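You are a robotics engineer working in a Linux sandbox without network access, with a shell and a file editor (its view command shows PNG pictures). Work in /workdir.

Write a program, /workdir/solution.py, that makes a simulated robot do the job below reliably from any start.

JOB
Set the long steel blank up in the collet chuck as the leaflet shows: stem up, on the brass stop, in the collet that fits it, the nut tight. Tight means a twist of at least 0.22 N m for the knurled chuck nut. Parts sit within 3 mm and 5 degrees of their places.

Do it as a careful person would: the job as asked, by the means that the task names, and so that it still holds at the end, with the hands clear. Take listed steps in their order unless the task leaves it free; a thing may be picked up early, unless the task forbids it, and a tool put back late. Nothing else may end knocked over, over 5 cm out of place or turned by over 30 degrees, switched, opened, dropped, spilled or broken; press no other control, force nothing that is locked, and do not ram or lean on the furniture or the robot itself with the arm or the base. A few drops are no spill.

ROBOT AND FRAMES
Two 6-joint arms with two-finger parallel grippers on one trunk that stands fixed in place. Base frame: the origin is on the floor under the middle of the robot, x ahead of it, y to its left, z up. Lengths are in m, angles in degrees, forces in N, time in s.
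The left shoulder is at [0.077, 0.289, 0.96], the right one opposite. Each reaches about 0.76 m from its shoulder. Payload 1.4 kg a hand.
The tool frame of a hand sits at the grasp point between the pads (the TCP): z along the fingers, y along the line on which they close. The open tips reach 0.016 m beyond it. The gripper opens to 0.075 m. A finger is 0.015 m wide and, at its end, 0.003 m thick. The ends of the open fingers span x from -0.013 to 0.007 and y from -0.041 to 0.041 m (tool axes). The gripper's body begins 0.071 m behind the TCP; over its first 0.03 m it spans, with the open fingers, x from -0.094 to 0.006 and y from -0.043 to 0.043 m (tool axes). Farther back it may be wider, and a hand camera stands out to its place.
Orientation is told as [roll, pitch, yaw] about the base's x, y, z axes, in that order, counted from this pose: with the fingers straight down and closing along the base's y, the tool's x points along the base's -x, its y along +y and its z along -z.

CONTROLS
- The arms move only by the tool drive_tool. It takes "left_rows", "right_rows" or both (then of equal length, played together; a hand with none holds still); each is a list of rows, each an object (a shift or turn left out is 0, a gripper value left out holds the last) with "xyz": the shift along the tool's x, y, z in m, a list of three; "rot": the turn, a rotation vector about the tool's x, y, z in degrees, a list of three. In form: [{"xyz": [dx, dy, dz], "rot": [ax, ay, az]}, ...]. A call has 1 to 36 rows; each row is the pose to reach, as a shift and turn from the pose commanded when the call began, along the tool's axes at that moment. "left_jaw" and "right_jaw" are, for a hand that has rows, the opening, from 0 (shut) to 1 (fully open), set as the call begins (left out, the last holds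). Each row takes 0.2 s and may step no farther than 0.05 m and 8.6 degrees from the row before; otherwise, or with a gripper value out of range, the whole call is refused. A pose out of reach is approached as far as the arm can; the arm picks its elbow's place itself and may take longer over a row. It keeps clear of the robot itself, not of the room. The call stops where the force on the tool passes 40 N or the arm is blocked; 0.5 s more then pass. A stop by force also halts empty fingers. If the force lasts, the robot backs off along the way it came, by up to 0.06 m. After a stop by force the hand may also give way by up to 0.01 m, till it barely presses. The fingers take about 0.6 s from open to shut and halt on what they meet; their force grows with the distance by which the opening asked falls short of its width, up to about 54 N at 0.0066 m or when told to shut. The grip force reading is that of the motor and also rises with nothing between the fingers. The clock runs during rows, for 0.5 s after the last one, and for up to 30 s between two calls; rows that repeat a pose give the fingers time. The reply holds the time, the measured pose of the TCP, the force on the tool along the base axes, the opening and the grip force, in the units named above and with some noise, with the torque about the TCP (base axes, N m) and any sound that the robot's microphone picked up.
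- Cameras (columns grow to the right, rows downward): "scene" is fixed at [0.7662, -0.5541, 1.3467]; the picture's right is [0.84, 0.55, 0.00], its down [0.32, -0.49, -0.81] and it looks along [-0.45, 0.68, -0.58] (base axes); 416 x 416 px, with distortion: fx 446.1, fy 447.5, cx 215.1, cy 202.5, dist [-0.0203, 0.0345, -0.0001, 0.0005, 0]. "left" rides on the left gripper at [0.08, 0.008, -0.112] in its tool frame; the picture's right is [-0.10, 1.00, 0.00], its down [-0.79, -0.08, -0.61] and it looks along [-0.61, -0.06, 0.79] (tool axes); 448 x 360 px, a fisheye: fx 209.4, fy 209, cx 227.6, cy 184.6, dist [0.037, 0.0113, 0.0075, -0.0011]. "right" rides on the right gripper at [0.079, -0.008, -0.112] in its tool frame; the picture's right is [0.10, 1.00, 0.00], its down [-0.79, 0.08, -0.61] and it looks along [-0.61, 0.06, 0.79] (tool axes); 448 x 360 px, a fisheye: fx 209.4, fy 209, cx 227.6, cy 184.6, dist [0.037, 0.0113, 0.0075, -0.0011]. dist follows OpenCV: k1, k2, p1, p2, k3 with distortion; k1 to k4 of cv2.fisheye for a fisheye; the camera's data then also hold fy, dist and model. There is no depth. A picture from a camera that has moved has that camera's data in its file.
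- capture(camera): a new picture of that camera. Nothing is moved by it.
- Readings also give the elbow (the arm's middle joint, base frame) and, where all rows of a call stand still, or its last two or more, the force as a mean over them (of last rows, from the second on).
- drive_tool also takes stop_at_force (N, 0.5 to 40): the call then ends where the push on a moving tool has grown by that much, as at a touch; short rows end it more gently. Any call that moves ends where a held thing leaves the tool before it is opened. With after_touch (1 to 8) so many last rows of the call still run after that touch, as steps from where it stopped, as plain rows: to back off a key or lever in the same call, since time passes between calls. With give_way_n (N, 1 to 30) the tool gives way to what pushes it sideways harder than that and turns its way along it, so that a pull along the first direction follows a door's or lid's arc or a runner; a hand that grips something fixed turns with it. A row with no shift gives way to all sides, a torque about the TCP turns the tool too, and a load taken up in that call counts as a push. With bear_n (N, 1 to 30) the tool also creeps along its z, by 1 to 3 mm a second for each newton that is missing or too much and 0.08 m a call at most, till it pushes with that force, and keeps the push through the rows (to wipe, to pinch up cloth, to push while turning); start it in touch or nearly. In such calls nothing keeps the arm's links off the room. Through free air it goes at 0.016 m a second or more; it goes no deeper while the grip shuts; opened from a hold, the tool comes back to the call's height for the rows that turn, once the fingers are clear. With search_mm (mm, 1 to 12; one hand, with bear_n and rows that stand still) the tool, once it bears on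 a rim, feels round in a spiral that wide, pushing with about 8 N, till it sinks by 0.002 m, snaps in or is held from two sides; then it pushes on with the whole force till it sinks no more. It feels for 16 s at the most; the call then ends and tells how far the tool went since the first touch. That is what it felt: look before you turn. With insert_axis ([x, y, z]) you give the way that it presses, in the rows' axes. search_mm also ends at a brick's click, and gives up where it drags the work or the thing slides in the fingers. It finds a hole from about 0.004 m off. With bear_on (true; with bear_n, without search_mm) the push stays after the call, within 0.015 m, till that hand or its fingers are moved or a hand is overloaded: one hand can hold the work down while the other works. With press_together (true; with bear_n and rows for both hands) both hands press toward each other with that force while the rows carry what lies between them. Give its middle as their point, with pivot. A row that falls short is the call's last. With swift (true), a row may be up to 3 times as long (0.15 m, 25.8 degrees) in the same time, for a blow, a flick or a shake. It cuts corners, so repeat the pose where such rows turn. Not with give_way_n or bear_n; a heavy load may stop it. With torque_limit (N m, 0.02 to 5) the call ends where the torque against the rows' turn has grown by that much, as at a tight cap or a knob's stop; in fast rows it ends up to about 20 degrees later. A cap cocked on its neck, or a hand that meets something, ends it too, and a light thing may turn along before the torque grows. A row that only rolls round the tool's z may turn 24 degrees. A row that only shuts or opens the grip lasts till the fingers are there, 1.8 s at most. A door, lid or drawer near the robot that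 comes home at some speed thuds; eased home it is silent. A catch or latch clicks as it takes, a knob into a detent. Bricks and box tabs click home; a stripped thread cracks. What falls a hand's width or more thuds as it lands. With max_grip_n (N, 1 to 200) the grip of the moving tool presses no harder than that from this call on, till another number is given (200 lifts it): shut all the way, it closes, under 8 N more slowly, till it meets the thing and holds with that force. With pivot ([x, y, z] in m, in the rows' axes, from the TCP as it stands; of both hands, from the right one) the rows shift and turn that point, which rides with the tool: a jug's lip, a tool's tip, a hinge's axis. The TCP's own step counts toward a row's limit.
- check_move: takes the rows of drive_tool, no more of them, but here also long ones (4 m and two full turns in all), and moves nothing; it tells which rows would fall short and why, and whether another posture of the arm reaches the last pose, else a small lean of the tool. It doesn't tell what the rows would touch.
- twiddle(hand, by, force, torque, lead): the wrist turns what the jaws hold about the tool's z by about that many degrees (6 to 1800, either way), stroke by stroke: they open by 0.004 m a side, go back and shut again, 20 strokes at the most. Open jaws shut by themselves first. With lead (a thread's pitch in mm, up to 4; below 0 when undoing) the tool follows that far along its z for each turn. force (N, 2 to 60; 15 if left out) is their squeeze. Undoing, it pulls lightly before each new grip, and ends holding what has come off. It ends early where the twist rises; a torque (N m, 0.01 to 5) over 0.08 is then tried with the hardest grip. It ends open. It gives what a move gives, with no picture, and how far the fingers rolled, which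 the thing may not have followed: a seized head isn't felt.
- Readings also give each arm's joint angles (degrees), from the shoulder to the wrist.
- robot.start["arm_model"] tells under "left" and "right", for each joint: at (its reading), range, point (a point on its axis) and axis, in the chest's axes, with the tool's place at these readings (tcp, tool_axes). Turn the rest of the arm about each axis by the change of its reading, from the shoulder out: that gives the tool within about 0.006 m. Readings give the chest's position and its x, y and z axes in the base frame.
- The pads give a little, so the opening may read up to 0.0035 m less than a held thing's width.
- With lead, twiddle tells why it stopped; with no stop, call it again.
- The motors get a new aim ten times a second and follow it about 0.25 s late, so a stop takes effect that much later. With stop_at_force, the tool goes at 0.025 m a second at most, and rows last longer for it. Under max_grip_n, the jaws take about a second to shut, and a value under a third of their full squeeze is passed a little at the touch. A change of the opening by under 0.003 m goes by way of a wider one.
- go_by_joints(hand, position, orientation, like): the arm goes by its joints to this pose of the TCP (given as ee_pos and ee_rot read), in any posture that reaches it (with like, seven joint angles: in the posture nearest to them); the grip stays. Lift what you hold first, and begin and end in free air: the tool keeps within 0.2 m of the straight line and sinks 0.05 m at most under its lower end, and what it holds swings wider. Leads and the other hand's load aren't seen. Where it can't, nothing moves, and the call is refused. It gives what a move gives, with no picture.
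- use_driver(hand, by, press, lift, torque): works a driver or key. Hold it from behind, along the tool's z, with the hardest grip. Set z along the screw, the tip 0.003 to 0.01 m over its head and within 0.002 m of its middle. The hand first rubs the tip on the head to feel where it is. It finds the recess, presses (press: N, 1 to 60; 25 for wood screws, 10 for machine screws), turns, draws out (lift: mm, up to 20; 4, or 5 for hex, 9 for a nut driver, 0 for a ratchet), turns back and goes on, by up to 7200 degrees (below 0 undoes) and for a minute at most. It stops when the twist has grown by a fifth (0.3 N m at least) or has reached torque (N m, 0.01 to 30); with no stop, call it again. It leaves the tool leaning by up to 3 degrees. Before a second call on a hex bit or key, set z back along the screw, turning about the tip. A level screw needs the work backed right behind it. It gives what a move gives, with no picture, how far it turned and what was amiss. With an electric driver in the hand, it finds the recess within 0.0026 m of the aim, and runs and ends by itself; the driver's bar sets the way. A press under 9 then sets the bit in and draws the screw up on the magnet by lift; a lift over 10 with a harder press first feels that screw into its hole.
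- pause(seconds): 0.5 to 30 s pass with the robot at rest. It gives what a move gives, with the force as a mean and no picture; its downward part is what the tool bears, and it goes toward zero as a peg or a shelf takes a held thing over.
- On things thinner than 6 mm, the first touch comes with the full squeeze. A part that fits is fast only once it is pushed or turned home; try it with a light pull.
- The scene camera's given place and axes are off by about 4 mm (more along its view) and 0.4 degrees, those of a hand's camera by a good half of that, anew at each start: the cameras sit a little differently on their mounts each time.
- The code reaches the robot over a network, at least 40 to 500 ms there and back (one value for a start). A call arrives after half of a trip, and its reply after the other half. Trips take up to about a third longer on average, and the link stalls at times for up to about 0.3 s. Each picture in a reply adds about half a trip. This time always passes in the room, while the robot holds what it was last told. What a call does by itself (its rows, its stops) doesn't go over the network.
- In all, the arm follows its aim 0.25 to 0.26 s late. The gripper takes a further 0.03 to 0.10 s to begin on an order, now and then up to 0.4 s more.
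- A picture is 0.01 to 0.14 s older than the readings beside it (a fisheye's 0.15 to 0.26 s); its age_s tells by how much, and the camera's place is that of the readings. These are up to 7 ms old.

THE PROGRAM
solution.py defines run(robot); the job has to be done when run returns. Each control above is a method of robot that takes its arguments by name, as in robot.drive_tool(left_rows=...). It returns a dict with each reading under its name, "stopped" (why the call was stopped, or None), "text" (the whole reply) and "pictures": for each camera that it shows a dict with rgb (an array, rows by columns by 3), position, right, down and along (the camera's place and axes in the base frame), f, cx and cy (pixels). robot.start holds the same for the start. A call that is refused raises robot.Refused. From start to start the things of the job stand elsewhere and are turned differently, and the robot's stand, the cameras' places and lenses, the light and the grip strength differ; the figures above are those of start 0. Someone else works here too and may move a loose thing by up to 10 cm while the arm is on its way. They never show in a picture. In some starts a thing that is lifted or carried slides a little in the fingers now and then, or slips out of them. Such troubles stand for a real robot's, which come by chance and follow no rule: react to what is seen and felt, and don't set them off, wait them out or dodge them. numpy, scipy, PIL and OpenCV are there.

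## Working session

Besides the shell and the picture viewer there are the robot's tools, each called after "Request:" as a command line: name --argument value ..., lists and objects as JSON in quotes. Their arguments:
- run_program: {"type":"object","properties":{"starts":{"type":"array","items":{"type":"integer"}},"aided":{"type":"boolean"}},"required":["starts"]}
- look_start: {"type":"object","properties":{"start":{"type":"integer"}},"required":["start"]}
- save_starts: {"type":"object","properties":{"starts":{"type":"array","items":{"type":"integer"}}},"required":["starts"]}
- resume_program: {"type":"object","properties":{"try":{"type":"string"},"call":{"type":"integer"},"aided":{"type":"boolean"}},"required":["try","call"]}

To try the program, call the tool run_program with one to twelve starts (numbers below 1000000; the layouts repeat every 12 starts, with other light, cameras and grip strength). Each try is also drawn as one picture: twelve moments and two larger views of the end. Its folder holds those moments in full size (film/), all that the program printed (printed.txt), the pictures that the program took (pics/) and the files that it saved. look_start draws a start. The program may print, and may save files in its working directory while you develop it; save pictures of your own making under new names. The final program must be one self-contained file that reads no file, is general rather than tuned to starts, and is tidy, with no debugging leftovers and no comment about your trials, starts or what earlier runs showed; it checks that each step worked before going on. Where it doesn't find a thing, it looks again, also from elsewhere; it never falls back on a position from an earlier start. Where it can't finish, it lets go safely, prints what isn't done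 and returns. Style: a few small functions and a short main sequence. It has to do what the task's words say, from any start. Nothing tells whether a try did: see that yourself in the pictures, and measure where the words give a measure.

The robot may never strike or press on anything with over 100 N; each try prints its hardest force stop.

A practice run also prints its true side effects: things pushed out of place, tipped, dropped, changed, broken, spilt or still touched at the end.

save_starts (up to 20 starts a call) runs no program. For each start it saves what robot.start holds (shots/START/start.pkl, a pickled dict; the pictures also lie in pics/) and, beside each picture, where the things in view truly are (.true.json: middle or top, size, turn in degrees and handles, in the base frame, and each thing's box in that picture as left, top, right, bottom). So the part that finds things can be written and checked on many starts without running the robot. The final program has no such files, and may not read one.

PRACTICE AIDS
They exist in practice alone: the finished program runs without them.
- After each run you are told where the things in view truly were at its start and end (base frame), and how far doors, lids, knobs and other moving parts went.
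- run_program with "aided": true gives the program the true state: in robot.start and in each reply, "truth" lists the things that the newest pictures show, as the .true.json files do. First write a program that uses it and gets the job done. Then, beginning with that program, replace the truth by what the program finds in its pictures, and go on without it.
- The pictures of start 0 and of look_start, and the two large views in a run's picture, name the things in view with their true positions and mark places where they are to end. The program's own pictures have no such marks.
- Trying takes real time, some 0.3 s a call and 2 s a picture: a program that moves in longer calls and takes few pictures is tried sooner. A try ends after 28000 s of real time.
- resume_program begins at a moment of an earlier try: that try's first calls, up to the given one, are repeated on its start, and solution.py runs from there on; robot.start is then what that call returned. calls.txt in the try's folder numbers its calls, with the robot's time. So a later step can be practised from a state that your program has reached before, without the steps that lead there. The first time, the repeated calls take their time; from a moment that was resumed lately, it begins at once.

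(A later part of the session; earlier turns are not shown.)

```bash
cd /workdir && cat dev/p4.py
```

```text
# ---------------------------------------------------------------- taking a part

PAD, SQUEEZE, BUMP, REGRIP = 0.009, 40, 22, 5
OPENINGS = ((0.018, 0, 0), (0.009, 0.002, 2.5), (0.008, 0.006, 9))  # spare width, safety margin given up, extra effort


def use(bench, arm):
    """Make an arm the working one."""
    if arm is not bench.arm:
        park(bench, bench.arm)
        bench.arm = arm
    if not arm.calibrated:
        calibrate(bench, arm)
    if not arm.calibrated:
        bench.arms.remove(arm)
        raise Lost(f"the {arm.side} hand does not see the chuck")


def grip_at(height, yaw, lean):
    """The pose of the TCP, in a part's frame, with the pads at this height."""
    return hand_pose(height * Z, yaw * DEG, lean * DEG) @ pose(-PAD * Z)


def backed(tcp):
    """The pose from which the hand comes to a grip."""
    return pose(0.018 * Z) @ tcp @ pose(-0.03 * Z)


def effort(bench, arm, poses, width, but, slack=0):
    """How awkward it is to work through these poses."""
    total = 0
    for tcp in poses:
        total += strain(bench, arm, tcp, width, but, slack=slack) if total < np.inf else 0
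    return total + norm(arm.readings_at(poses[0])[4:]) ** 2 / 4 if total < np.inf else total


def plan_seating(bench, arm, part, grip):
    """The best pose of a part, held with this grip, where it is let go in the chuck: (effort, frame)."""
    frames = [pose(bench.chuck(part.drop), turn * DEG * Z) for turn in range(0, 360, 10)]
    return min(((effort(bench, arm, [frame @ grip, pose(0.07 * Z) @ frame @ grip], 2 * part.radius + 0.012, ["nose"]), frame)
                for frame in frames), key=lambda option: option[0])


def over_floor(part, frame, tcp, width):
    """A grip drawn back until the open fingers clear what the part rests on; None if they would then miss it."""
    centre = placed(frame, part.grip * Z)
    tips = placed(tcp, np.concatenate([(FINGER[1:4] + width / 2 * Y) * [1, side, 1] for side in (1, -1)])) - centre
    if not is_lying(frame):
        return pose(max(0, 0.002 - tips[:, 2].min() - (part.grip if frame[2, 2] > 0 else part.length - part.grip)) * Z) @ tcp
    up = unit(np.cross(frame[:3, 2], tcp[:3, 1]))
    up *= np.sign(up[2])
    lift = max(0, 0.0015 - part.radius - tips[:, 2].min()) / up[2]
    return pose(lift * up) @ tcp if (tips @ up).min() + lift < -0.0015 else None


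def holds(bench, part, frame, step=5, skews=(0,)):
    """The ways to hold a part that rests at a pose: {(arm, lean to the part's axis): (effort, pose of the TCP, opening)}.
    Fingers that come down askew, and wider open, turn the part into line as they close."""
    found, level = {}, np.arctan2(frame[2, 1], frame[2, 0]) / DEG * is_lying(frame)
    centre = pose(placed(frame, part.grip * Z))
    for skew, yaw, lean, arm in product(skews, range(0, 360, 2 * step), range(-180, 180, step), bench.arms):
        lined_up = centre @ pose(turn=skew * DEG * Z) @ inv(centre) @ frame
        grip = lined_up @ grip_at(part.grip, level + yaw, lean)
        for spare, slack, cost in OPENINGS if grip[2, 2] < -0.55 and arm.room(grip) > 0 else ():
            width = 2 * part.radius + spare + 0.5 * MM * abs(skew)
            cost += 8 * abs(grip[2, 1]) * is_lying(frame) + abs(skew) / 5
            tcp, least = over_floor(part, lined_up, grip, width), found.get((arm, lean), [np.inf])[0]
            if tcp is not None and cost < least:
                cost += effort(bench, arm, [tcp, backed(tcp), pose(0.025 * Z) @ tcp], width, [part.name], slack)
                if cost < least and bench.clearance(arm.spheres(tcp, 2 * part.radius), [part.name]) > 0.002 - slack:
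                    found[arm, lean] = cost, tcp, width
    return found


def is_bare(bench, places):
    """Under which of these places most views show the bare bench."""
    colours = [view.colours(places * [1, 1, 0] + BENCH * Z) for view in bench.views]
    return sum(is_green(*colour) - 0.5 * np.isfinite(colour[0]) for colour in colours) > 0


def free_spots(bench, part):
    """A few places on the bare bench, well off its front edge, with room round them and near the robot."""
    def awkwardness(place):
        room = bench.clearance(np.r_[place + 0.05 * Z, 0][None], [part.name])
        return 0.3 * min(norm(place - arm.shoulder) for arm in bench.arms) - min(room, 0.06)

    places, spots = grid(bench.chuck(0), 0.25, 0.01), []
    bare, shifts = share(is_bare(bench, places), 0, 0.033, 0.01) > 0.97, places - bench.chuck(0)
    for place in sorted(places[bare & (shifts @ bench.leaflet[:3, 0] > -0.03) & (norm(shifts, axis=2) < 0.19)], key=awkwardness):
        if all(norm(place - other) > 0.045 for other in spots):
            spots.append(place)
    return spots[:5]


def rests(bench, part):
    """For each pose in which a part could be put down, the ways to hold it there."""
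    attitudes = [attitude for tilt in {look[0] for look in part.looks} for attitude in part.attitudes(tilt, 0)[::2]]
    frames = [pose(place * [1, 1, 0]) @ attitude for place in free_spots(bench, part) for attitude in attitudes]
    return [holds(bench, part, frame, 15) for frame in frames if is_bare(bench, frame[None, :3, 3])[0]]


def plan_grip(bench, part):
    """The best way to take a part: the arm, the pose of the TCP, the opening and, if the part needs a new grip on its
    way to the chuck, the pose of the TCP at which to put it down."""
    def best(options):
        return min(((options[hold][0] + ahead[hold][0], hold) for hold in options if hold in ahead),
                   key=lambda option: option[0], default=(np.inf, None))

    ahead = {(arm, lean): (plan_seating(bench, arm, part, grip_at(part.grip, 0, lean))[0] + abs(lean) / 15, None)
             for arm in bench.arms for lean in range(-55, 61, 5)}
    skews = (0, 20, -20, 40, -40) if part.name == "blank" and is_lying(part.frame()) else (0,)
    here = holds(bench, part, part.frame(), skews=skews)
    for options in rests(bench, part) * 3 if best(here)[0] > 2 * REGRIP else ():
        onward = best(options)[0] + REGRIP
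        for ((arm, lean), (cost, tcp, _)), tilt in product(options.items(), range(-20, 21, 5)):
            hold, cost = (arm, (lean + tilt + 180) % 360 - 180), cost + onward + (tilt / 10) ** 2
            if cost < ahead.get(hold, [np.inf])[0]:
                ahead[hold] = cost, tcp
    cost, hold = best(here)
    if cost == np.inf:
        raise Trouble(f"the {part.name} is out of reach")
    log('plan', part.name, hold[0].side, hold[1], np.array([cost, here[hold][0]]), hold[0].readings_at(here[hold][1]) / DEG, 'roll', round(np.arcsin(here[hold][1][2, 1]) / DEG), 'spare', round((here[hold][2] - 2 * part.radius) * 1000), '' if ahead[hold][1] is None else ('VIA', (ahead[hold][1] @ inv(grip_at(part.grip, 0, hold[1])))[:3, 2:].T))
    return hold[0], *here[hold][1:], ahead[hold][1]


def watch(bench, arm, part):
    """Look at a part that rests somewhere; it must still be there. Other things may hide one that lies at the fingers."""
    view = bench.look(arm)
    may_be_hidden = is_lying(part.frame()) and norm(placed(inv(arm.tcp()), part.waist())) < 0.03
    if fit(view, part) + part.likeness(view) < 0.5 and not may_be_hidden:
        raise Lost(f"the {part.name} is not where it was")
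    part.rests_flat()


def settle(arm, miss, tolerance):
    """Shift the hand until miss(), the way that it has still to go, is short; tell whether it came there untouched."""
    gain, last = 1, np.zeros(3)
    for attempt in range(7):
        way = miss()
        log('   miss', way * 1000)
        if norm(way / tolerance) < MM * (1 + attempt / 3):
            return True
        stuck = norm(way) > 0.007 and norm(way - last) < 0.002
        gain, last = gain * 0.6 if way @ last < 0 else max(gain, 0.8), way
        if stuck or arm.shift(gain * way, 0.003, stop_at_force=BUMP):
            break
    return False


def roll_clear(bench, arm, part):
    """With the tips of the shut fingers, roll a lying part away from an edge that leaves no room for a finger."""
    side, top = unit(np.cross(part.frame()[:3, 2], Z)), part.waist() + part.radius * Z
    away = side * (is_bare(bench, top + np.outer([1, -1], side) * (part.radius + 0.015)) @ [1, -1])
    if away.any():
        for height in (0.008, 0.004, -0.005):
            tip = min(placed(arm.tcp(), FINGER[1:3]), key=lambda tip: tip[2])
            arm.shift(top - 0.002 * away + height * Z - tip, 0.003, width=0, stop_at_force=BUMP)
            bench.look(arm)
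        log('ROLL', away, (min(placed(arm.tcp(), FINGER[1:3]), key=lambda tip: tip[2]) - top) * 1000)
        arm.shift(3 * part.radius * away - 0.002 * Z, 0.002, stop_at_force=BUMP)
        log('ROLLED', away, (min(placed(arm.tcp(), FINGER[1:3]), key=lambda tip: tip[2]) - top) * 1000)
        arm.shift(0.03 * Z, 0.005)


def is_gripping(arm, part):
    return abs(arm.width + 0.001 - 2 * part.radius) < 0.003


def pick(bench, part):
    """Take a part; tell where to put it down if it needs a new grip."""
    def miss(aim):
        watch(bench, arm, part)
        return (aim(part.frame() @ grip) - arm.tcp())[:3, 3]

    for _ in range(3):
        (arm, tcp, width, rest), planned = plan_grip(bench, part), part.frame()
        grip = inv(planned) @ tcp
        use(bench, arm)
        travel(bench, arm, arm.ascent(backed(tcp))[3], width)
        watch(bench, arm, part)
        travel(bench, arm, backed(part.frame() @ grip))
        settle(arm, lambda: miss(backed), 5)
        if norm(rotvec(inv(planned) @ part.frame())) < 6 * DEG and arm.room(part.frame() @ grip) > 0:
            break
    arm.drive(arm.line(part.frame() @ grip @ pose(-0.015 * Z), 0.005), stop_at_force=BUMP)
    watch(bench, arm, part)
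    arm.drive(arm.line(part.frame() @ grip, 0.005), stop_at_force=BUMP)
    if settle(arm, lambda: miss(np.array), (1.3, 1.3, 1.5)):
        arm.drive([arm.tcp()] * 2, 0, max_grip_n=SQUEEZE)
    log('width', arm.width * 1000)
    if not is_gripping(arm, part):
        arm.drive([arm.tcp()] * 2 + arm.line(backed(arm.tcp()), 0.008), width)
        if is_lying(part.frame()):
            roll_clear(bench, arm, part)
        raise Lost(f"the fingers did not get the {part.name}")
    held = inv(arm.tcp()) @ part.frame()
    held = pose(placed(held, part.grip * Z) * [1, 0, 1], np.arctan2(held[0, 2], held[2, 2]) * Y) @ pose(-part.grip * Z)
    part.put(arm.tcp() @ held, IN_HAND, arm)
    arm.held = part
    arm.shift(0.025 * Z, 0.005)
    return rest


def release(arm):
    arm.let_go()
    arm.drive(arm.line(backed(arm.tcp()), 0.008))


def put_down(bench, tcp=None):
    """Put what the working hand holds on the bench: with this pose of the TCP, or where it is easiest."""
    arm, part = bench.arm, bench.arm.held
    if tcp is None:
        lean = np.arctan2(*-part.anchor[[0, 2], 2]) / DEG
        options = [(cost + abs((other - lean + 180) % 360 - 180), tcp) for options in rests(bench, part)
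                   for (holder, other), (cost, tcp, _) in options.items() if holder is arm]
        if not options:
            raise Trouble(f"there is no room to put the {part.name} down")
        tcp = min(options, key=lambda option: option[0])[1]
    lowest = min(placed(tcp @ part.anchor, outline.solid)[:, 2].min() for outline in part.outlines)
    tcp = pose(max(0, BENCH - lowest) * Z) @ tcp
    travel(bench, arm, pose(0.025 * Z) @ tcp)
    bench.look(arm)
    arm.drive(arm.line(tcp, 0.004), stop_at_force=13)
    part.fallen = True
    release(arm)


# ---------------------------------------------------------------- seating a part

IN_HAND, SLID = margins(0.6, 0.2, 0.8, 0.3, 0.8), margins(1.5, 0.2, 6, 0.3, 1.5)


def track(bench, arm, part, turn=0):
    """Look how a part sits in the fingers: as it did, turned by `turn` about the pads, or slid down."""
    def share(frame, doubt):
        part.put(frame, doubt, arm)
        return fit(view, part)

    view = bench.look(arm)
    frame = arm.tcp() @ part.anchor
    turned = frame @ pose(part.grip * Z, turn * Y) @ pose(-part.grip * Z)
    if abs(turn) > 3 * DEG and share(turned, IN_HAND) > share(frame, IN_HAND) - 0.03:
        log('TURNED', turn / DEG)
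        frame = turned
    slid_share, slid, shift = share(frame, SLID), part.frame(), norm(bench.belief[part.name][:3])
    if slid_share + min(shift / 0.025, 0.2) > share(frame, IN_HAND) + 0.17:
        log('SLID')
        part.put(slid, IN_HAND, arm)
    note_held(bench, part)


def insert(bench, arm, part):
    """Carry a part to the chuck and lower it into place; tell whether it went in. Where its foot is stopped and the
    hand gives way sideways, it may have turned in the fingers."""
    def miss():
        track(bench, arm, part)
        return over_rim[:3, 3] - part.foot()

    clear, left = max(post[3] for post in bench.posts["nose"]) + 0.02, np.zeros(3)
    for attempt, offset in enumerate((0, 0, 0.0025, -0.0025)):
        grip = inv(part.frame()) @ arm.tcp()
        frame = plan_seating(bench, arm, part, grip)[1]
        travel(bench, arm, pose((clear - frame[2, 3]) * Z) @ frame @ grip)
        track(bench, arm, part, -left[0] / part.grip)
        frame[:3, 3] = bench.chuck(part.drop - 0.001) + offset * np.cross(arm.tcp()[:3, 1], Z)
        over_rim = pose((part.rim + 0.007 - part.drop) * Z) @ frame
        if (not arm.drive(arm.line(over_rim @ inv(part.frame()) @ arm.tcp(), 0.004), stop_at_force=BUMP)
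                and settle(arm, miss, (0.6, 0.6, 4) if part.name in ("blank", "nut") else (1, 1, 4))):
            stopped = arm.shift(frame[:3, 3] - part.foot(), 0.003, stop_at_force=9 + 2 * attempt)
            log('insert', bool(stopped), (part.foot() - bench.chuck(0)) * 1000, arm.force)
        left = placed(inv(part.frame()), frame[:3, 3])
        if left[2] > -0.006 and norm(left[:2]) < 0.004:
            return True
    arm.shift((clear - part.foot()[2]) * Z, 0.008)
    return False


def seat_error(view, part):
    """How far over its seat a view shows a part in the chuck; infinite if it is not there."""
    before, hidden = part.frame(), -1 if part.name == "nut" else part.rim - part.seat
    part.put(pose(np.r_[part.belief["chuck"][:2], BENCH + part.seat]), margins(0.1, 0.1, 4, 2, 2))
    error = part.foot()[2] - BENCH - part.seat if fit(view, part, hidden) > 0.48 else np.inf
    log('seated?', part.name, round(error * 1000, 1))
    part.put(before, LOOSE)
    return error


def is_seated(bench, part):
    """Look whether a part sits in the chuck, from up to three sides. The stop shows only from right above."""
    arm, yaw = bench.arm, bearing(bench.arm, bench.chuck(0))
    if part.name == "stop":
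        goals = sorted((hand_pose(bench.chuck(0.1) + 0.06 * heading(yaw + turn * DEG), yaw + turn * DEG, lean * DEG)
                        for turn in range(-110, 111, 10) for lean in (-10, 0, 10)), key=lambda goal: strain(bench, arm, goal, 0.05))
    else:
        goals = [vantage(bench, arm, bench.chuck(0.085), yaw + turn * DEG, 25 * DEG, 0.08) for turn in (0, 30, -30)]
    for goal in [goal for goal in goals[:3] if goal is not None]:
        travel(bench, arm, goal, 0.05)
        view = bench.look(arm)
        if part.name == "stop":
            seated = view.shows(is_brass, grid(bench.chuck(0.05), 0.004, MM)).mean() > 0.5
            log('brass', seated)
        else:
            seated = abs(seat_error(view, part)) < 0.004
        if seated:
            return True
    return False


def seat(bench, part):
    """Bring a part into the chuck, wherever it is and whatever becomes of it on the way."""
    lost = part.anchor is None
    for _ in range(9):
        try:
            if lost:
                hunt(bench, part)
            rest = pick(bench, part)
            if rest is not None or not insert(bench, bench.arm, part):
                put_down(bench, rest)
            else:
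                release(bench.arm)
        except Lost as trouble:
            print(trouble)
            log('LOST', trouble)
        log_truth()
        if part.anchor is not None and norm((part.foot() - bench.chuck(0))[:2]) < 0.04 and is_seated(bench, part):
            bench.loose.remove(part)
            bench.posts["nose"].append((*bench.chuck(0)[:2], part.radius, BENCH + part.seat + part.length))
            return
        lost = True
    raise Trouble(f"the {part.name} could not be brought to the chuck")


# ---------------------------------------------------------------- the nut

PITCH, TIGHT_AT, NUT_OPENING, STEP = 1.5 * MM, 0.064, 0.054, 6
TWIST_STOP, TWIST_HELD = 0.4, 0.33  # N m; above the 0.22 asked for, since the wrist's friction shows in the reading


def nut_grip(bench, nut, level, yaw):
    return pose(bench.chuck(level)) @ grip_at(nut.grip, yaw, 0)


def plan_stroke(bench, nut):
    """The arm that turns the nut best, and the yaws of the hand through a stroke."""
    options = []
    for arm in [arm for arm in bench.arms if arm.calibrated]:
        cost = [effort(bench, arm, [nut_grip(bench, nut, level, yaw) for level in (TIGHT_AT, 0.095)], NUT_OPENING, ["nose"])
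                for yaw in range(0, 360, STEP)] * 2
        options += [(max(cost[first:first + count]) + 40 / count + 0.5 * (arm is not bench.arm), arm,
                     STEP * np.arange(first, first + count)[::-1]) for first in range(360 // STEP) for count in range(5, 26)]
    best = min(options, key=lambda option: option[0])
    if best[0] == np.inf:
        raise Trouble("no hand reaches the nut from above")
    log('stroke plan', best[1].side, best[0], best[2][[0, -1]])
    return best[1:]


def stroke(bench, nut, level, yaws):
    """Grip the nut, turn it through these yaws, let go and turn back; tell the twists that it bore if it came to a stop."""
    def at(yaw):
        return nut_grip(bench, nut, level + (yaw - yaws[0]) / 360 * PITCH, yaw)

    arm, twists = bench.arm, []
    arm.drive([at(yaws[0])] * 2, 0, max_grip_n=SQUEEZE)
    if not is_gripping(arm, nut):
        raise Trouble("the fingers did not get the nut on the chuck")
    if arm.drive([at(yaw) for yaw in yaws[1:]], torque_limit=TWIST_STOP):
        while len(twists) < 8 and sum(twist > TWIST_HELD for twist in twists) < 3:
            arm.drive([arm.tcp() @ pose(turn=2 * DEG * Z)] * 2)
            twists.append(arm.torque[2])
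    turned = -rotvec(arm.tcp() @ inv(at(yaws[0])))[2] / DEG
    log('stroke', round(turned), round(level * 1000, 1), arm.width, np.array(twists), arm.torque, arm.force)
    arm.drive([arm.tcp()], NUT_OPENING)
    arm.drive([at(yaw) for yaw in np.linspace(yaws[0] - turned, yaws[0], int(abs(turned) / 7) + 2)[1:]])
    return [twist for twist in twists if twist > TWIST_HELD]


def tighten(bench, nut):
    """Screw the nut down stroke by stroke until it holds the twist."""
    def measure(last):
        error = seat_error(bench.look(arm), nut)
        return nut.seat + error if abs(error) < 0.006 else last

    arm, yaws = plan_stroke(bench, nut)
    use(bench, arm)
    travel(bench, arm, nut_grip(bench, nut, nut.seat + 0.027, yaws[0]), NUT_OPENING)
    bench.look(arm)
    arm.drive(arm.line(nut_grip(bench, nut, nut.seat, yaws[0]), 0.005), stop_at_force=BUMP)
    levels, twists = [measure(nut.seat)], []
    while len(twists) < 3 and len(levels) * np.ptp(yaws) < 8 * 360:
        twists += stroke(bench, nut, levels[-1], yaws)
        levels.append(measure(levels[-1] - np.ptp(yaws) / 360 * PITCH))
    if len(twists) < 3 or np.ptp(levels) < PITCH:
        raise Trouble("the nut does not run down and come tight")
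    print(f"The nut went down by {np.ptp(levels) / MM:.1f} mm and bore {max(twists):.2f} N m.")


# ---------------------------------------------------------------- the job

def clear_hands(bench):
    """Put down what is still held, and take the working hand out of the way."""
    arm = bench.arm
    if arm.held:
        put_down(bench)
    arm.drive([arm.tcp()] * 2 + arm.ascent(arm.tcp())[:3], arm.width + 0.008)
    park(bench, arm)


def run(robot):
    bench = Bench(robot)
    stop, collet, blank, nut = bench.loose
    try:
        survey(bench)
        for part in (stop, collet, blank, nut):
            seat(bench, part)
        tighten(bench, nut)
    except (Trouble, robot.Refused) as trouble:
        undone = [f"the {part.name} is not on the chuck" for part in bench.loose] + ["the nut is not tight"]
        print(f"Stopped, since {trouble}. Not done: {', '.join(undone)}.")
    try:
        clear_hands(bench)
    except (Trouble, robot.Refused) as trouble:
        print(f"The hands are not clear, since {trouble}.")
```

```bash
cd /workdir && cat dev/dbg.py dev/b.sh dev/inj2.py dev/t38.py dev/off.py; cat dev/o.sh dev/s.sh dev/r.sh; ls dev; ls
```

```text
# ---- development wrapper
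import pickle as _pickle, time as _time, traceback as _tb
np.set_printoptions(suppress=True, linewidth=220, precision=2)
DBG = {'log': [], 'out': [], 'truth': {}}
def log(*a): DBG['out'].append(f"[{len(DBG['log'])}] " + ' '.join(' '.join(str(x).split()) for x in a))
class _Rec:
    def __init__(s, robot):
        s.robot, s.start, s.Refused = robot, robot.start, robot.Refused
        DBG['truth'].update({t['name']: t for t in robot.start.get('truth', [])})
    def __getattr__(s, name):
        def call(**kw):
            r = getattr(s.robot, name)(**kw)
            DBG['log'].append([name, kw, r])
            DBG['truth'].update({t['name']: t for t in r.get('truth', [])})
            extra = [l for l in r['text'].split('\n') if not l.startswith(('left', 'right', 'chest', 'clock', 'taken', 'stops so far'))]
            if r['stopped'] or extra: log('   !', name, r['stopped'], extra)
            return r
        return call
_register = Bench.register
def _reg(self, view, seen):
    px = view.pixels(list(seen.values())); P = lambda: view.pixels(np.array([p for _, p in self.landmarks()])[list(seen)])
    a = norm(P() - px, axis=1); t = view.hand(); _register(self, view, seen); d = view.hand()
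    DBG['log'][-1][2]['seen'] = ([self.landmarks()[i][0] for i in seen], list(seen), px)
    log('  reg', view.arm.side[0], ''.join(map(str, seen)), a.max().round(1), norm(P() - px, axis=1).max().round(1), ((d[:3, 3] - t[:3, 3]) * 1000).round(1))
Bench.register = _reg
_look = Bench.look
def _lk(self, arm):
    v = _look(self, arm); DBG['log'][-1][2]['est'] = dict(q=v.q, width=v.width, hand=v.hand(), mount=arm.mount(), chuck=self.belief['chuck'], belief=(self.belief.mean.copy(), self.belief.cov.copy(), dict(self.belief.slots)))
    return v
Bench.look = _lk
TN = {'stop': 'depth stop', 'collet': 'red-ringed collet', 'blank': 'long steel blank', 'nut': 'knurled chuck nut'}
def tr(n):
    t = DBG['truth'].get(TN[n]); return t and f"{n}:{np.round(np.array(t['centre']) * 1000)} tilt {t['tilt']} yaw {t['yaw']}"
def log_truth(): log('truth', *[tr(n) for n in TN])
def note_fit(view, part, found, points, share, miss, which):
    DBG['last'] = (found, points, miss, which)
    f = part.frame(); DBG['log'][-1][2].setdefault('fits', []).append((part.name, f, found, view.pixels(placed(f, points)), view.pixels(placed(f, part.length / 2 * Z)), share))
    log('  fit', part.name, round(share, 2), 'mid', (placed(f, part.length / 2 * Z) * 1000).round(1), 'd', (part.belief[part.name][:5] / [MM, MM, MM, DEG, DEG]).round(1), 'swell', part.belief[part.name + ' swell'].round(1), tr(part.name))
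def note_held(bench, part):
    t = DBG['truth'].get(TN[part.name]); c = DBG['truth'].get('collet board')
    if not t: return
    ch = placed(pose(c['centre'], c['yaw'] * DEG * Z), [0.160, -0.054, 0]); f = part.frame()
    e = placed(f, part.length / 2 * Z) - bench.chuck(0) - (t['centre'] - np.r_[ch[:2], BENCH])
    log('  held', part.name, 'err', (e * 1000).round(1), 'tilt', round(np.degrees(np.arccos(f[2, 2])), 1), t['tilt'], 'foot', ((part.foot() - bench.chuck(0)) * 1000).round(1))
_run = run
def run(robot):
    DBG.update(log=[], out=[], truth={}); t = _time.process_time()
    try: _run(_Rec(robot))
    except Exception as e: DBG['out'].append(_tb.format_exc()); print('CRASH', repr(e)[:200])
    log('cpu', _time.process_time() - t)
    open('out.txt', 'w').write('\n'.join(DBG['out']) + '\n')
    _pickle.dump((robot.start, DBG['log']), open('log.pkl', 'wb'))
cd /workdir/dev; cat p1.py p2.py p3.py p4.py dbg.py $1 > ../solution.py


# ---- drops put in for practice
_travel, _seat = travel, seat
def travel(bench, arm, goal, width=None):
    if arm.held and arm.held.name in DBG['drop']:
        DBG['drop'].remove(arm.held.name); way = route(bench, arm, goal, 0); k = min(DBG['rng'].integers(1, 12), len(way) - 1)
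        arm.drive(way[:k]); part, arm.held = arm.held, None
        arm.drive(way[k:k + 2], 2 * part.radius + 0.006); log('DROP', part.name, part.foot() * 1000); arm.held = part
        arm.drive([arm.tcp()], 0)
    _travel(bench, arm, goal, width)
def seat(bench, part):
    if 'drop' not in DBG or part.name == 'stop':
        DBG['rng'] = np.random.default_rng(int(bench.robot.start['pictures']['left']['rgb'].sum())); DBG['drop'] = list(DROPS); DBG['failed'] = 0
    if part.name == 'nut': return
    try: _seat(bench, part)
    except Trouble as e:
        print('FAIL', e); log('FAIL', e)
        if bench.arm.held: put_down(bench)
        DBG['failed'] = 1
_is_seated = is_seated
def is_seated(bench, part):
    near = norm((part.foot() - bench.chuck(part.drop))) < 0.008
    return _is_seated(bench, part) or DBG['failed'] and near
def tighten(bench, nut): pass
DROPS = ('blank',)
# relocate offline wherever a run located its target: t38.py 'PREFIX*'
from off import *
import re,time
for run in [os.path.basename(p) for a in sys.argv[1:] for p in sorted(glob.glob('/workdir/runs/'+a))]:
    b,V,L=recal(run); b.posts=find_posts(b); T=open(f'/workdir/runs/{run}/out.txt').read()
    last={}
    for m in re.finditer(r'\[(\d+)\] locate (\w+) (\S+)',T): last.setdefault(int(m[1]),[]).append((m[2],m[3]))
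    if not last:
        for m in re.finditer(r'\[(\d+)\] spot (\w+) (\S+)',T): last.setdefault(int(m[1]),[]).append((m[2],m[3]))
    for k,(call,names) in enumerate(last.items()):
      for name,old in (list(dict(names).items()) if k==0 else names[-1:]):
        W=[v for v in V[1:] if v.i<=call][-4 if k else 0:]
        if k: restore(b,W[-1])
        part=[p for p in b.loose if p.name==name][0]; part.anchor=None; part.fallen=k>0; S.DBG['out']=[]; t=time.time()
        score,frame=locate(b,W,part,0)
        TT=truth(L,call); c=TT['collet board']; ch=placed(pose(c['centre'],c['yaw']*DEG*Z),[0.160,-0.054,0]); tp=TT[TN[name]]; true=np.array(tp['centre'])-np.r_[ch[:2],BENCH]+b.chuck(0)
        e=(placed(part.frame(),part.length/2*Z)-true)*1000 if score else np.full(3,999); tilt=np.arccos(part.frame()[2,2])/DEG if score else 0
        ok=norm(e)<15 and (abs(tilt-tp['tilt'])<15 or name=='stop' and abs(180-tilt-tp['tilt'])<15)
        print(run,call,name,'old',old,'new %.2f'%score,e.round(),'tilt',round(tilt),tp['tilt'],'%.0fs'%(time.time()-t),'' if ok else 'WRONG',flush=True)
        if not ok and os.environ.get("V"): print('\n'.join('    '+l[:110] for l in S.DBG['out'] if 'spot' in l or 'fit_views' in l), true.round(3))
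import sys,pickle,os,glob; sys.path.insert(0,'/workdir'); sys.path.insert(0,'/workdir/dev')
from solution import *
import solution as S
from mont import mont
class R0:
    def __init__(s,start): s.start=start
def load(run):
    start,L=pickle.load(open(glob.glob(f'/workdir/runs/{run}/log.pkl')[0],'rb'))
    b=Bench(R0(start)); V=[]
    for i,(name,kw,r) in enumerate(L):
        if name=='capture':
            c=kw['camera']; arm={'left':b.arms[0],'right':b.arms[1]}.get(c)
            v=View(r['pictures'][c],arm); v.i=i+1; v.r=r; v.name=c; V.append(v)
        elif 'left_ee_pos' in r:
            for a in b.arms: a.note(r)
    return b,V,L
def restore(b,v):
    m,c,s=v.r['est']['belief']; b.belief.mean,b.belief.cov,b.belief.slots=m.copy(),c.copy(),{k:x for k,x in s.items() if k!='swell'}; [b.belief.put(n+' swell',np.zeros(3),.5) for n in TN if n+' swell' not in b.belief]
def bgr(x): return np.ascontiguousarray(np.clip(np.nan_to_num(x),0,255).astype(np.uint8)[...,::-1])
def zoom(v,centre,w=62,h=75,s=5,pts=(),rot=True,gain=1.1):
    c=(v.pixels(centre) if len(centre)==3 else np.array(centre)).round().astype(int)
    im=cv2.copyMakeBorder(bgr(v.rgb*gain),300,300,300,300,0)[300+c[1]-h:300+c[1]+h,300+c[0]-w:300+c[0]+w]
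    im=cv2.resize(im,None,fx=s,fy=s,interpolation=cv2.INTER_CUBIC)
    cols=[(0,255,255),(255,0,255),(0,255,0),(255,128,0)]
    for k,P in enumerate(pts):
        P=np.asarray(P)
        for p in (v.pixels(P) if P.shape[-1]==3 else P):
            q=(p-c+[w,h]+.5)*s-.5; cv2.circle(im,(int(round(q[0])),int(round(q[1]))),1,cols[k%4],-1)
    return np.ascontiguousarray(im[::-1,::-1]) if rot else im
TN={'stop':'depth stop','collet':'red-ringed collet','blank':'long steel blank','nut':'knurled chuck nut'}
def truth(L,upto=None):
    T={}
    for n,kw,r in L[:upto]: T.update({t['name']:t for t in r.get('truth',[])})
    return T
def recal(run,n=8):
    b,V,L=load(run); scene=V[0]; near=next(chuck_candidates([scene])); b.leaflet=find_leaflet([scene],near); S.DBG['log']=[[0,0,{}]]
    for k in range(1,len(V),8):
        W=V[k:k+8]; arm=W[0].arm
        if k>n or arm.calibrated or len(W)<8: break
        it=iter(W)
        def view():
            v=next(it); arm.q=v.q; keep = np.exp(-abs(arm.q - arm.seen_at).max() / (30 * DEG) - 0.06); b.belief.loosen(arm.errors[2], arm.PLAY*[2,1,1,1,1,1] * np.sqrt(1 - keep ** 2), keep); arm.seen_at=arm.q; return v
        arm.view=view; t=S.travel; S.travel=lambda *a:None; va=S.vantage; S.vantage=lambda *a:1
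        S.sight_chuck(b,arm,near); S.calibrate(b,arm); S.travel=t; S.vantage=va
    return b,V,L
#!/bin/sh
# o.sh RUN first last
grep -v ' reg ' /workdir/runs/$1/out.txt | grep '^\[' | sed -E 's/swell \[[^]]*\]//; s/ tilt 0 yaw[^ ]* [-0-9.]*//g; s/ \[ ?-?0\. -?0\. 1\.\]//; s/stopped in row ([0-9]+) \([a-z]+ hand\): the (force|held thing|torque)[^[]*/STOP(\1 \2) /; s/\[.stopped in.*//' | awk -F'[][]' -v a=${2:-0} -v b=${3:-9999} '$2>=a && $2<=b' | cut -c1-160
#!/bin/sh
# s.sh PREFIX : one line a run
for d in $(ls -d /workdir/runs/$1* | sort -V); do echo "$(basename $d): $(awk '/plan (stop|collet|blank|nut)/{printf "| %s %s%s ", $3, substr($4,1,1), $5; h=0} /held/&&!/thing/{if(!h){s=$0; sub(/.*err /,"",s); sub(/ foot.*/,"",s); printf "%s ", s}; h=1} /SLID/{printf "SLID%s ",$1} /LOST/{printf "LOST%s ",$1} /insert True/{printf "BLOCK%s ",$1} /! drive/&&!/torque grew/{printf "!%s ",$1}' $d/out.txt)"; done
#!/bin/sh
# r.sh PREFIX : recovery log
for d in $(ls -d /workdir/runs/$1* | sort -V); do echo "== $(basename $d)"; awk '/\] plan /{p=$3} /\] DROP/{p=$3} (/\] locate/&&$3==p)||/\] (plan|DROP|FAIL|brass|seated|SLID|insert True)/||/LOST/&&!/slipped/||/! drive/&&!/torque grew|held thing/{print} /\] plan /{h=0} /\] held/&&!h{print; h=1}' $d/out.txt | sed -E 's/array//; s/ None$//; s/ foot.*//; s/ yaw [-0-9.]*//; s/ ?\[ ?-?0\. -?0\. 1\.\ ?]//; s/(plan [a-z]+ [a-z]+ [-0-9]+ \[[^]]*\]) \[[^]]*\]/\1/; s/\[.stopped in.*//' | cut -c1-120; done
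b.sh
ba.pkl
bak020
bak022
bak026
bak028
base.py
cam.py
dbg.py
dims1.py
dims2.py
e1.py
e2.py
e3.py
e4.py
e5.py
e6.py
e7.py
ed.py
fake.py
fits.py
fv.py
inj.py
inj2.py
kin.py
leaf.py
mont.py
moved.py
o.sh
obs.pkl
off.py
p.sh
p1.py
p2.py
p3.py
p3_old.py
p4.py
p4_old.py
partpics.py
probe_body.py
r.sh
rings.py
s.sh
t1.py
t10.py
t11.py
t12.py
t13.py
t14.py
t15.py
t16.py
t17.py
t18.py
t19.py
t2.py
t20.py
t21.py
t22.py
t23.py
t24.py
t25.py
t26.py
t27.py
t28.py
t29.py
t3.py
t30.py
t31.py
t32.py
t33.py
t34.py
t35.py
t36.py
t37.py
t38.py
t39.py
t4.py
t40.py
t41.py
t42.py
t43.py
t44.py
t45.py
t46.py
t47.py
t48.py
t49.py
t5.py
t50.py
t51.py
t52.py
t53.py
t54.py
t6.py
t7.py
t8.py
t9.py
tv.py
x_hand.py
x_scan.py
zf.py
dev
pics
runs
shots
solution.py
start0
v
```

```bash
cd /workdir && sed -n 1,150p dev/p2.py; cat dev/ed.py; ls runs | tail -30
```

```text
# ---------------------------------------------------------------- arms

OUT_OF_REACH = "out of reach"


def row_count(move, shift, turn):
    return int(max(norm(move[:3, 3]) / shift, norm(rotvec(move)) / turn)) + 1


class Arm:
    """An arm. Its poses are the true ones: the readings, corrected by the errors learnt from pictures."""

    PLAY = np.array([0.07, 0.06, 0.06, 0.1, 0.1, 0.12]) * DEG
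    BACKLASH = 0.127 * DEG

    def __init__(self, robot, belief, side):
        self.robot, self.belief, self.side, self.sign = robot, belief, side, 1 if side == "left" else -1
        self.shoulder = np.array([0.06, 0.3 * self.sign, 0.96])
        self.errors = [side + kind for kind in (" offsets", " sag", " play", " mount", " shoulder")]
        sigmas = (np.array([1.2, 1.8, 1.5, 2.5, 2.5, 2.5]) * DEG, np.full(3, 0.2 * DEG), self.PLAY,
                  np.array([2.2, 1.5, 2.4, 3, 3, 3]) * MM, np.array([6, 6, 2]) * MM)
        for name, sigma in zip(self.errors, sigmas):
            belief.put(name, 0 * sigma, sigma)
        self.q = self.shortfall = np.zeros(6)
        self.note(robot.start)
        self.given_mount = inv(self.reading) @ View(robot.start["pictures"][side]).given
        self.seen_at, self.sightings, self.calibrated, self.held = self.q, 0, False, None

    def note(self, reply, swings=()):
        """Keep the readings of a reply. The first joint trails its motor, which came by way of `swings`."""
        turn = Rotation.from_euler("xyz", reply[self.side + "_ee_rot"], degrees=True).as_rotvec()
        self.reading = pose(reply[self.side + "_ee_pos"], turn) @ DOWN
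        q, swing = joints(self.sign, self.reading), self.q[0]
        for motor in [motor for motor in swings if abs(motor - q[0]) > 0.5 * DEG] + [q[0]]:
            swing = np.clip(swing, motor - self.BACKLASH, motor + self.BACKLASH)
        self.q, self.width = np.r_[swing, q[1:]], reply[self.side + "_grip_width"]
        self.force = np.array(reply.get(self.side + "_mean force", reply[self.side + "_contact_force"]))
        self.torque = np.array(reply[self.side + "_wrist_torque"])
        return reply["stopped"] or OUT_OF_REACH * (OUT_OF_REACH in reply["text"])

    def error(self, q):
        """How far the joints truly are from these readings: offsets, play, and sag and slack under gravity."""
        offsets, sag, play = (self.belief[name] for name in self.errors[:3])
        levers = np.sin(np.cumsum(q[1:4]))
        slack = self.BACKLASH * np.tanh([14 * levers[2], -6 * q[4]])
        return offsets + play + np.r_[0, (sag + 0.33 * DEG) * levers, 0, 0] + np.r_[0, 0, 0, slack, 0]

    def tcp(self, q=None):
        q = self.q if q is None else q
        return pose(self.belief[self.errors[4]]) @ links(self.sign, q + self.error(q))[2]

    def readings_at(self, tcp):
        q = joints(self.sign, pose(-self.belief[self.errors[4]]) @ tcp)
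        return q - self.error(q - self.error(q))

    def room(self, tcp):
        """How far the joints are from their limits at a pose; a millimetre from the robot's body counts as a degree."""
        q = self.readings_at(tcp)
        return min(joint_room(q), joint_room(q + self.error(q)) + 6 * DEG, body_room(tcp) / MM * DEG)

    def mount(self):
        shift, turn = self.belief[self.errors[3]].reshape(2, 3)
        return pose(shift) @ self.given_mount @ pose(turn=turn)

    def pieces(self):
        """The convex pieces of the hand that its camera sees, in the tool frame."""
        finger = np.r_[FINGER, [[0.007, 0.025, -0.073], [-0.08, 0, -0.073]]] + self.width / 2 * Y
        body = [[x, y * side, z] for x, y, z in ((0.006, 0.06, -0.068), (-0.03, 0.06, -0.058), (-0.01, 0.03, -0.14))
                for side in (-1, 0, 1)]
        return [finger[1:5], finger[1:5] * [1, -1, 1], finger[[0, 1, 4, 5, 6, 7]],
                finger[[0, 1, 4, 5, 6, 7]] * [1, -1, 1], np.array(body)]

    def spheres(self, tcp, width):
        """Spheres (x, y, z, radius) that cover the arm's end, its load and its camera's line of sight."""
        elbow, wrist, _ = links(self.sign, joints(self.sign, tcp))
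        finger = np.array([[3, 1, 13, 3], [-4, 1, 13, 3], [3, 2, 3, 4], [-13, 2, 3, 4], [2, 3, -10, 5], [-23, 3, -10, 5],
                           [0, 6, -25, 7], [-34, 6, -25, 7], [-4, 10, -43, 10], [-45, 10, -43, 10],
                           [-7, 13, -64, 15], [-33, 13, -64, 15], [-59, 13, -64, 15], [-84, 13, -64, 15]]) * MM
        finger[:, 1] += width / 2
        body = np.array([[x, y, -80, 20] for x in (-14, -44, -76) for y in (-26, 0, 26)]
                        + [[x, 4 * self.sign, -120, 12] for x in (5, 25, 45, 65)]
                        + [[-44, 0, -120, 34], [-44, 0, -165, 38], [87, 8 * self.sign, -121, 20]]
                        + [[x, x / 10 * self.sign, -1.4 * x, 3] for x in (26, 42, 58)]) * MM
        spheres = np.r_[finger, finger * [1, -1, 1, 1], body]
        if self.held:
            spheres = np.r_[spheres, np.c_[placed(self.held.anchor, self.held.rim_spheres), np.full(12, 0.004)]]
        spheres[:, :3] = placed(tcp, spheres[:, :3])
        forearm = np.linspace(elbow[:3, 3], wrist[:3, 3], 4)
        return np.r_[spheres, np.c_[np.r_[forearm, placed(wrist, [[0.065, 0, -WRIST_DROP]])], np.full(5, 0.05)]]

    def drive(self, poses, width=None, **options):
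        """Go through these poses; tell why the move was stopped, if it was."""
        way = np.array([self.q + self.shortfall])
        for q in map(self.readings_at, poses):
            count = row_count(inv(links(self.sign, way[-1])[2]) @ links(self.sign, q)[2], 0.04, 8 * DEG)
            way = np.r_[way, np.linspace(way[-1], q, count + 1)[1:]][:37]
        steps = [inv(links(self.sign, way[0])[2]) @ links(self.sign, q)[2] for q in way[1:]]
        rows = [{"xyz": step[:3, 3].tolist(), "rot": (rotvec(step) / DEG).tolist()} for step in steps]
        if width is not None:
            options[self.side + "_jaw"] = float(np.clip(width / JAW, 0, 1))
        stopped = self.note(self.robot.drive_tool(**{self.side + "_rows": rows}, **options), way[:, 0])
        behind = np.r_[(way[-1] - self.q)[:5], 0]
        self.shortfall = behind * (not stopped and abs(behind).max() > 1.8 * DEG)
        self.check_grip(stopped)
        return stopped

    def check_grip(self, stopped=""):
        if self.held and (self.width < 1.3 * self.held.radius or "left the tool" in stopped):
            part = self.let_go()
            part.fallen = True
            raise Lost(f"the {part.name} slipped out of the fingers")

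    def let_go(self):
        """Open the fingers from what they hold."""
        part, self.held = self.held, None
        part.put(part.frame(), LOOSE)
        self.drive([self.tcp()] * 2, 2 * part.radius + 0.012)
        return part

    def line(self, goal, step):
        """The poses on the straight way to a goal."""
        start = self.tcp()
        way = inv(start) @ goal
        count = min(row_count(way, step, 6 * DEG), 30)
        return [start @ pose(way[:3, 3] * t, rotvec(way) * t) for t in np.linspace(0, 1, count + 1)[1:]]

    def shift(self, way, step, **options):
        return self.drive(self.line(pose(way) @ self.tcp(), step), **options)

    def ascent(self, tcp):
        """The poses above a pose, 2 cm apart, drawn in toward the shoulder where the reach asks for it."""
        way, inward = [tcp], -heading(self.readings_at(tcp)[0])
        for lift in np.arange(0.01, BENCH + 0.28 - tcp[2, 3], 0.01):
            tries = [pose(0.01 * Z + back * inward) @ way[-1] for back in (0, 0.004, 0.008, 0.013, 0.021) if back < lift]
            raised = max(tries, key=lambda raised: round(min(self.room(raised) / DEG, 7)))
            way.append(raised if self.room(raised) > min(self.room(tcp) - DEG, 5 * DEG) else way[-1])
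        return way[::2]

    def view(self):
        """A new picture from this hand, at rest."""
        self.note(self.robot.pause(seconds=0.5))
        self.check_grip()
        keep = np.exp(-abs(self.q - self.seen_at).max() / (30 * DEG) - 0.06)
        self.belief.loosen(self.errors[2], self.PLAY * np.sqrt(1 - keep ** 2), keep)
        self.seen_at = self.q
        return View(self.robot.capture(camera=self.side)["pictures"][self.side], self)


def ed(f,*pairs):
    f='/workdir/dev/'+f; p=open(f).read()
    for a,b in zip(pairs[::2],pairs[1::2]):
        assert p.count(a)==1,(p.count(a),a[:70]); p=p.replace(a,b)
    open(f,'w').write(p)
def sec(f,a,b,new):
    f='/workdir/dev/'+f; p=open(f).read(); i=p.index(a); j=p.index(b,i+1) if b else len(p)
    open(f,'w').write(p[:i]+new+p[j:])
029_start30
029_start33
029_start35
029_start43
029_start48
029_start49
029_start50
029_start51
029_start52
029_start53
029_start54
029_start55
030_start52
030_start56
030_start57
030_start58
030_start59
030_start60
030_start61
030_start62
030_start63
030_start66
031_start52
031_start57
031_start59
031_start60
031_start64
031_start65
031_start67
031_start68
```

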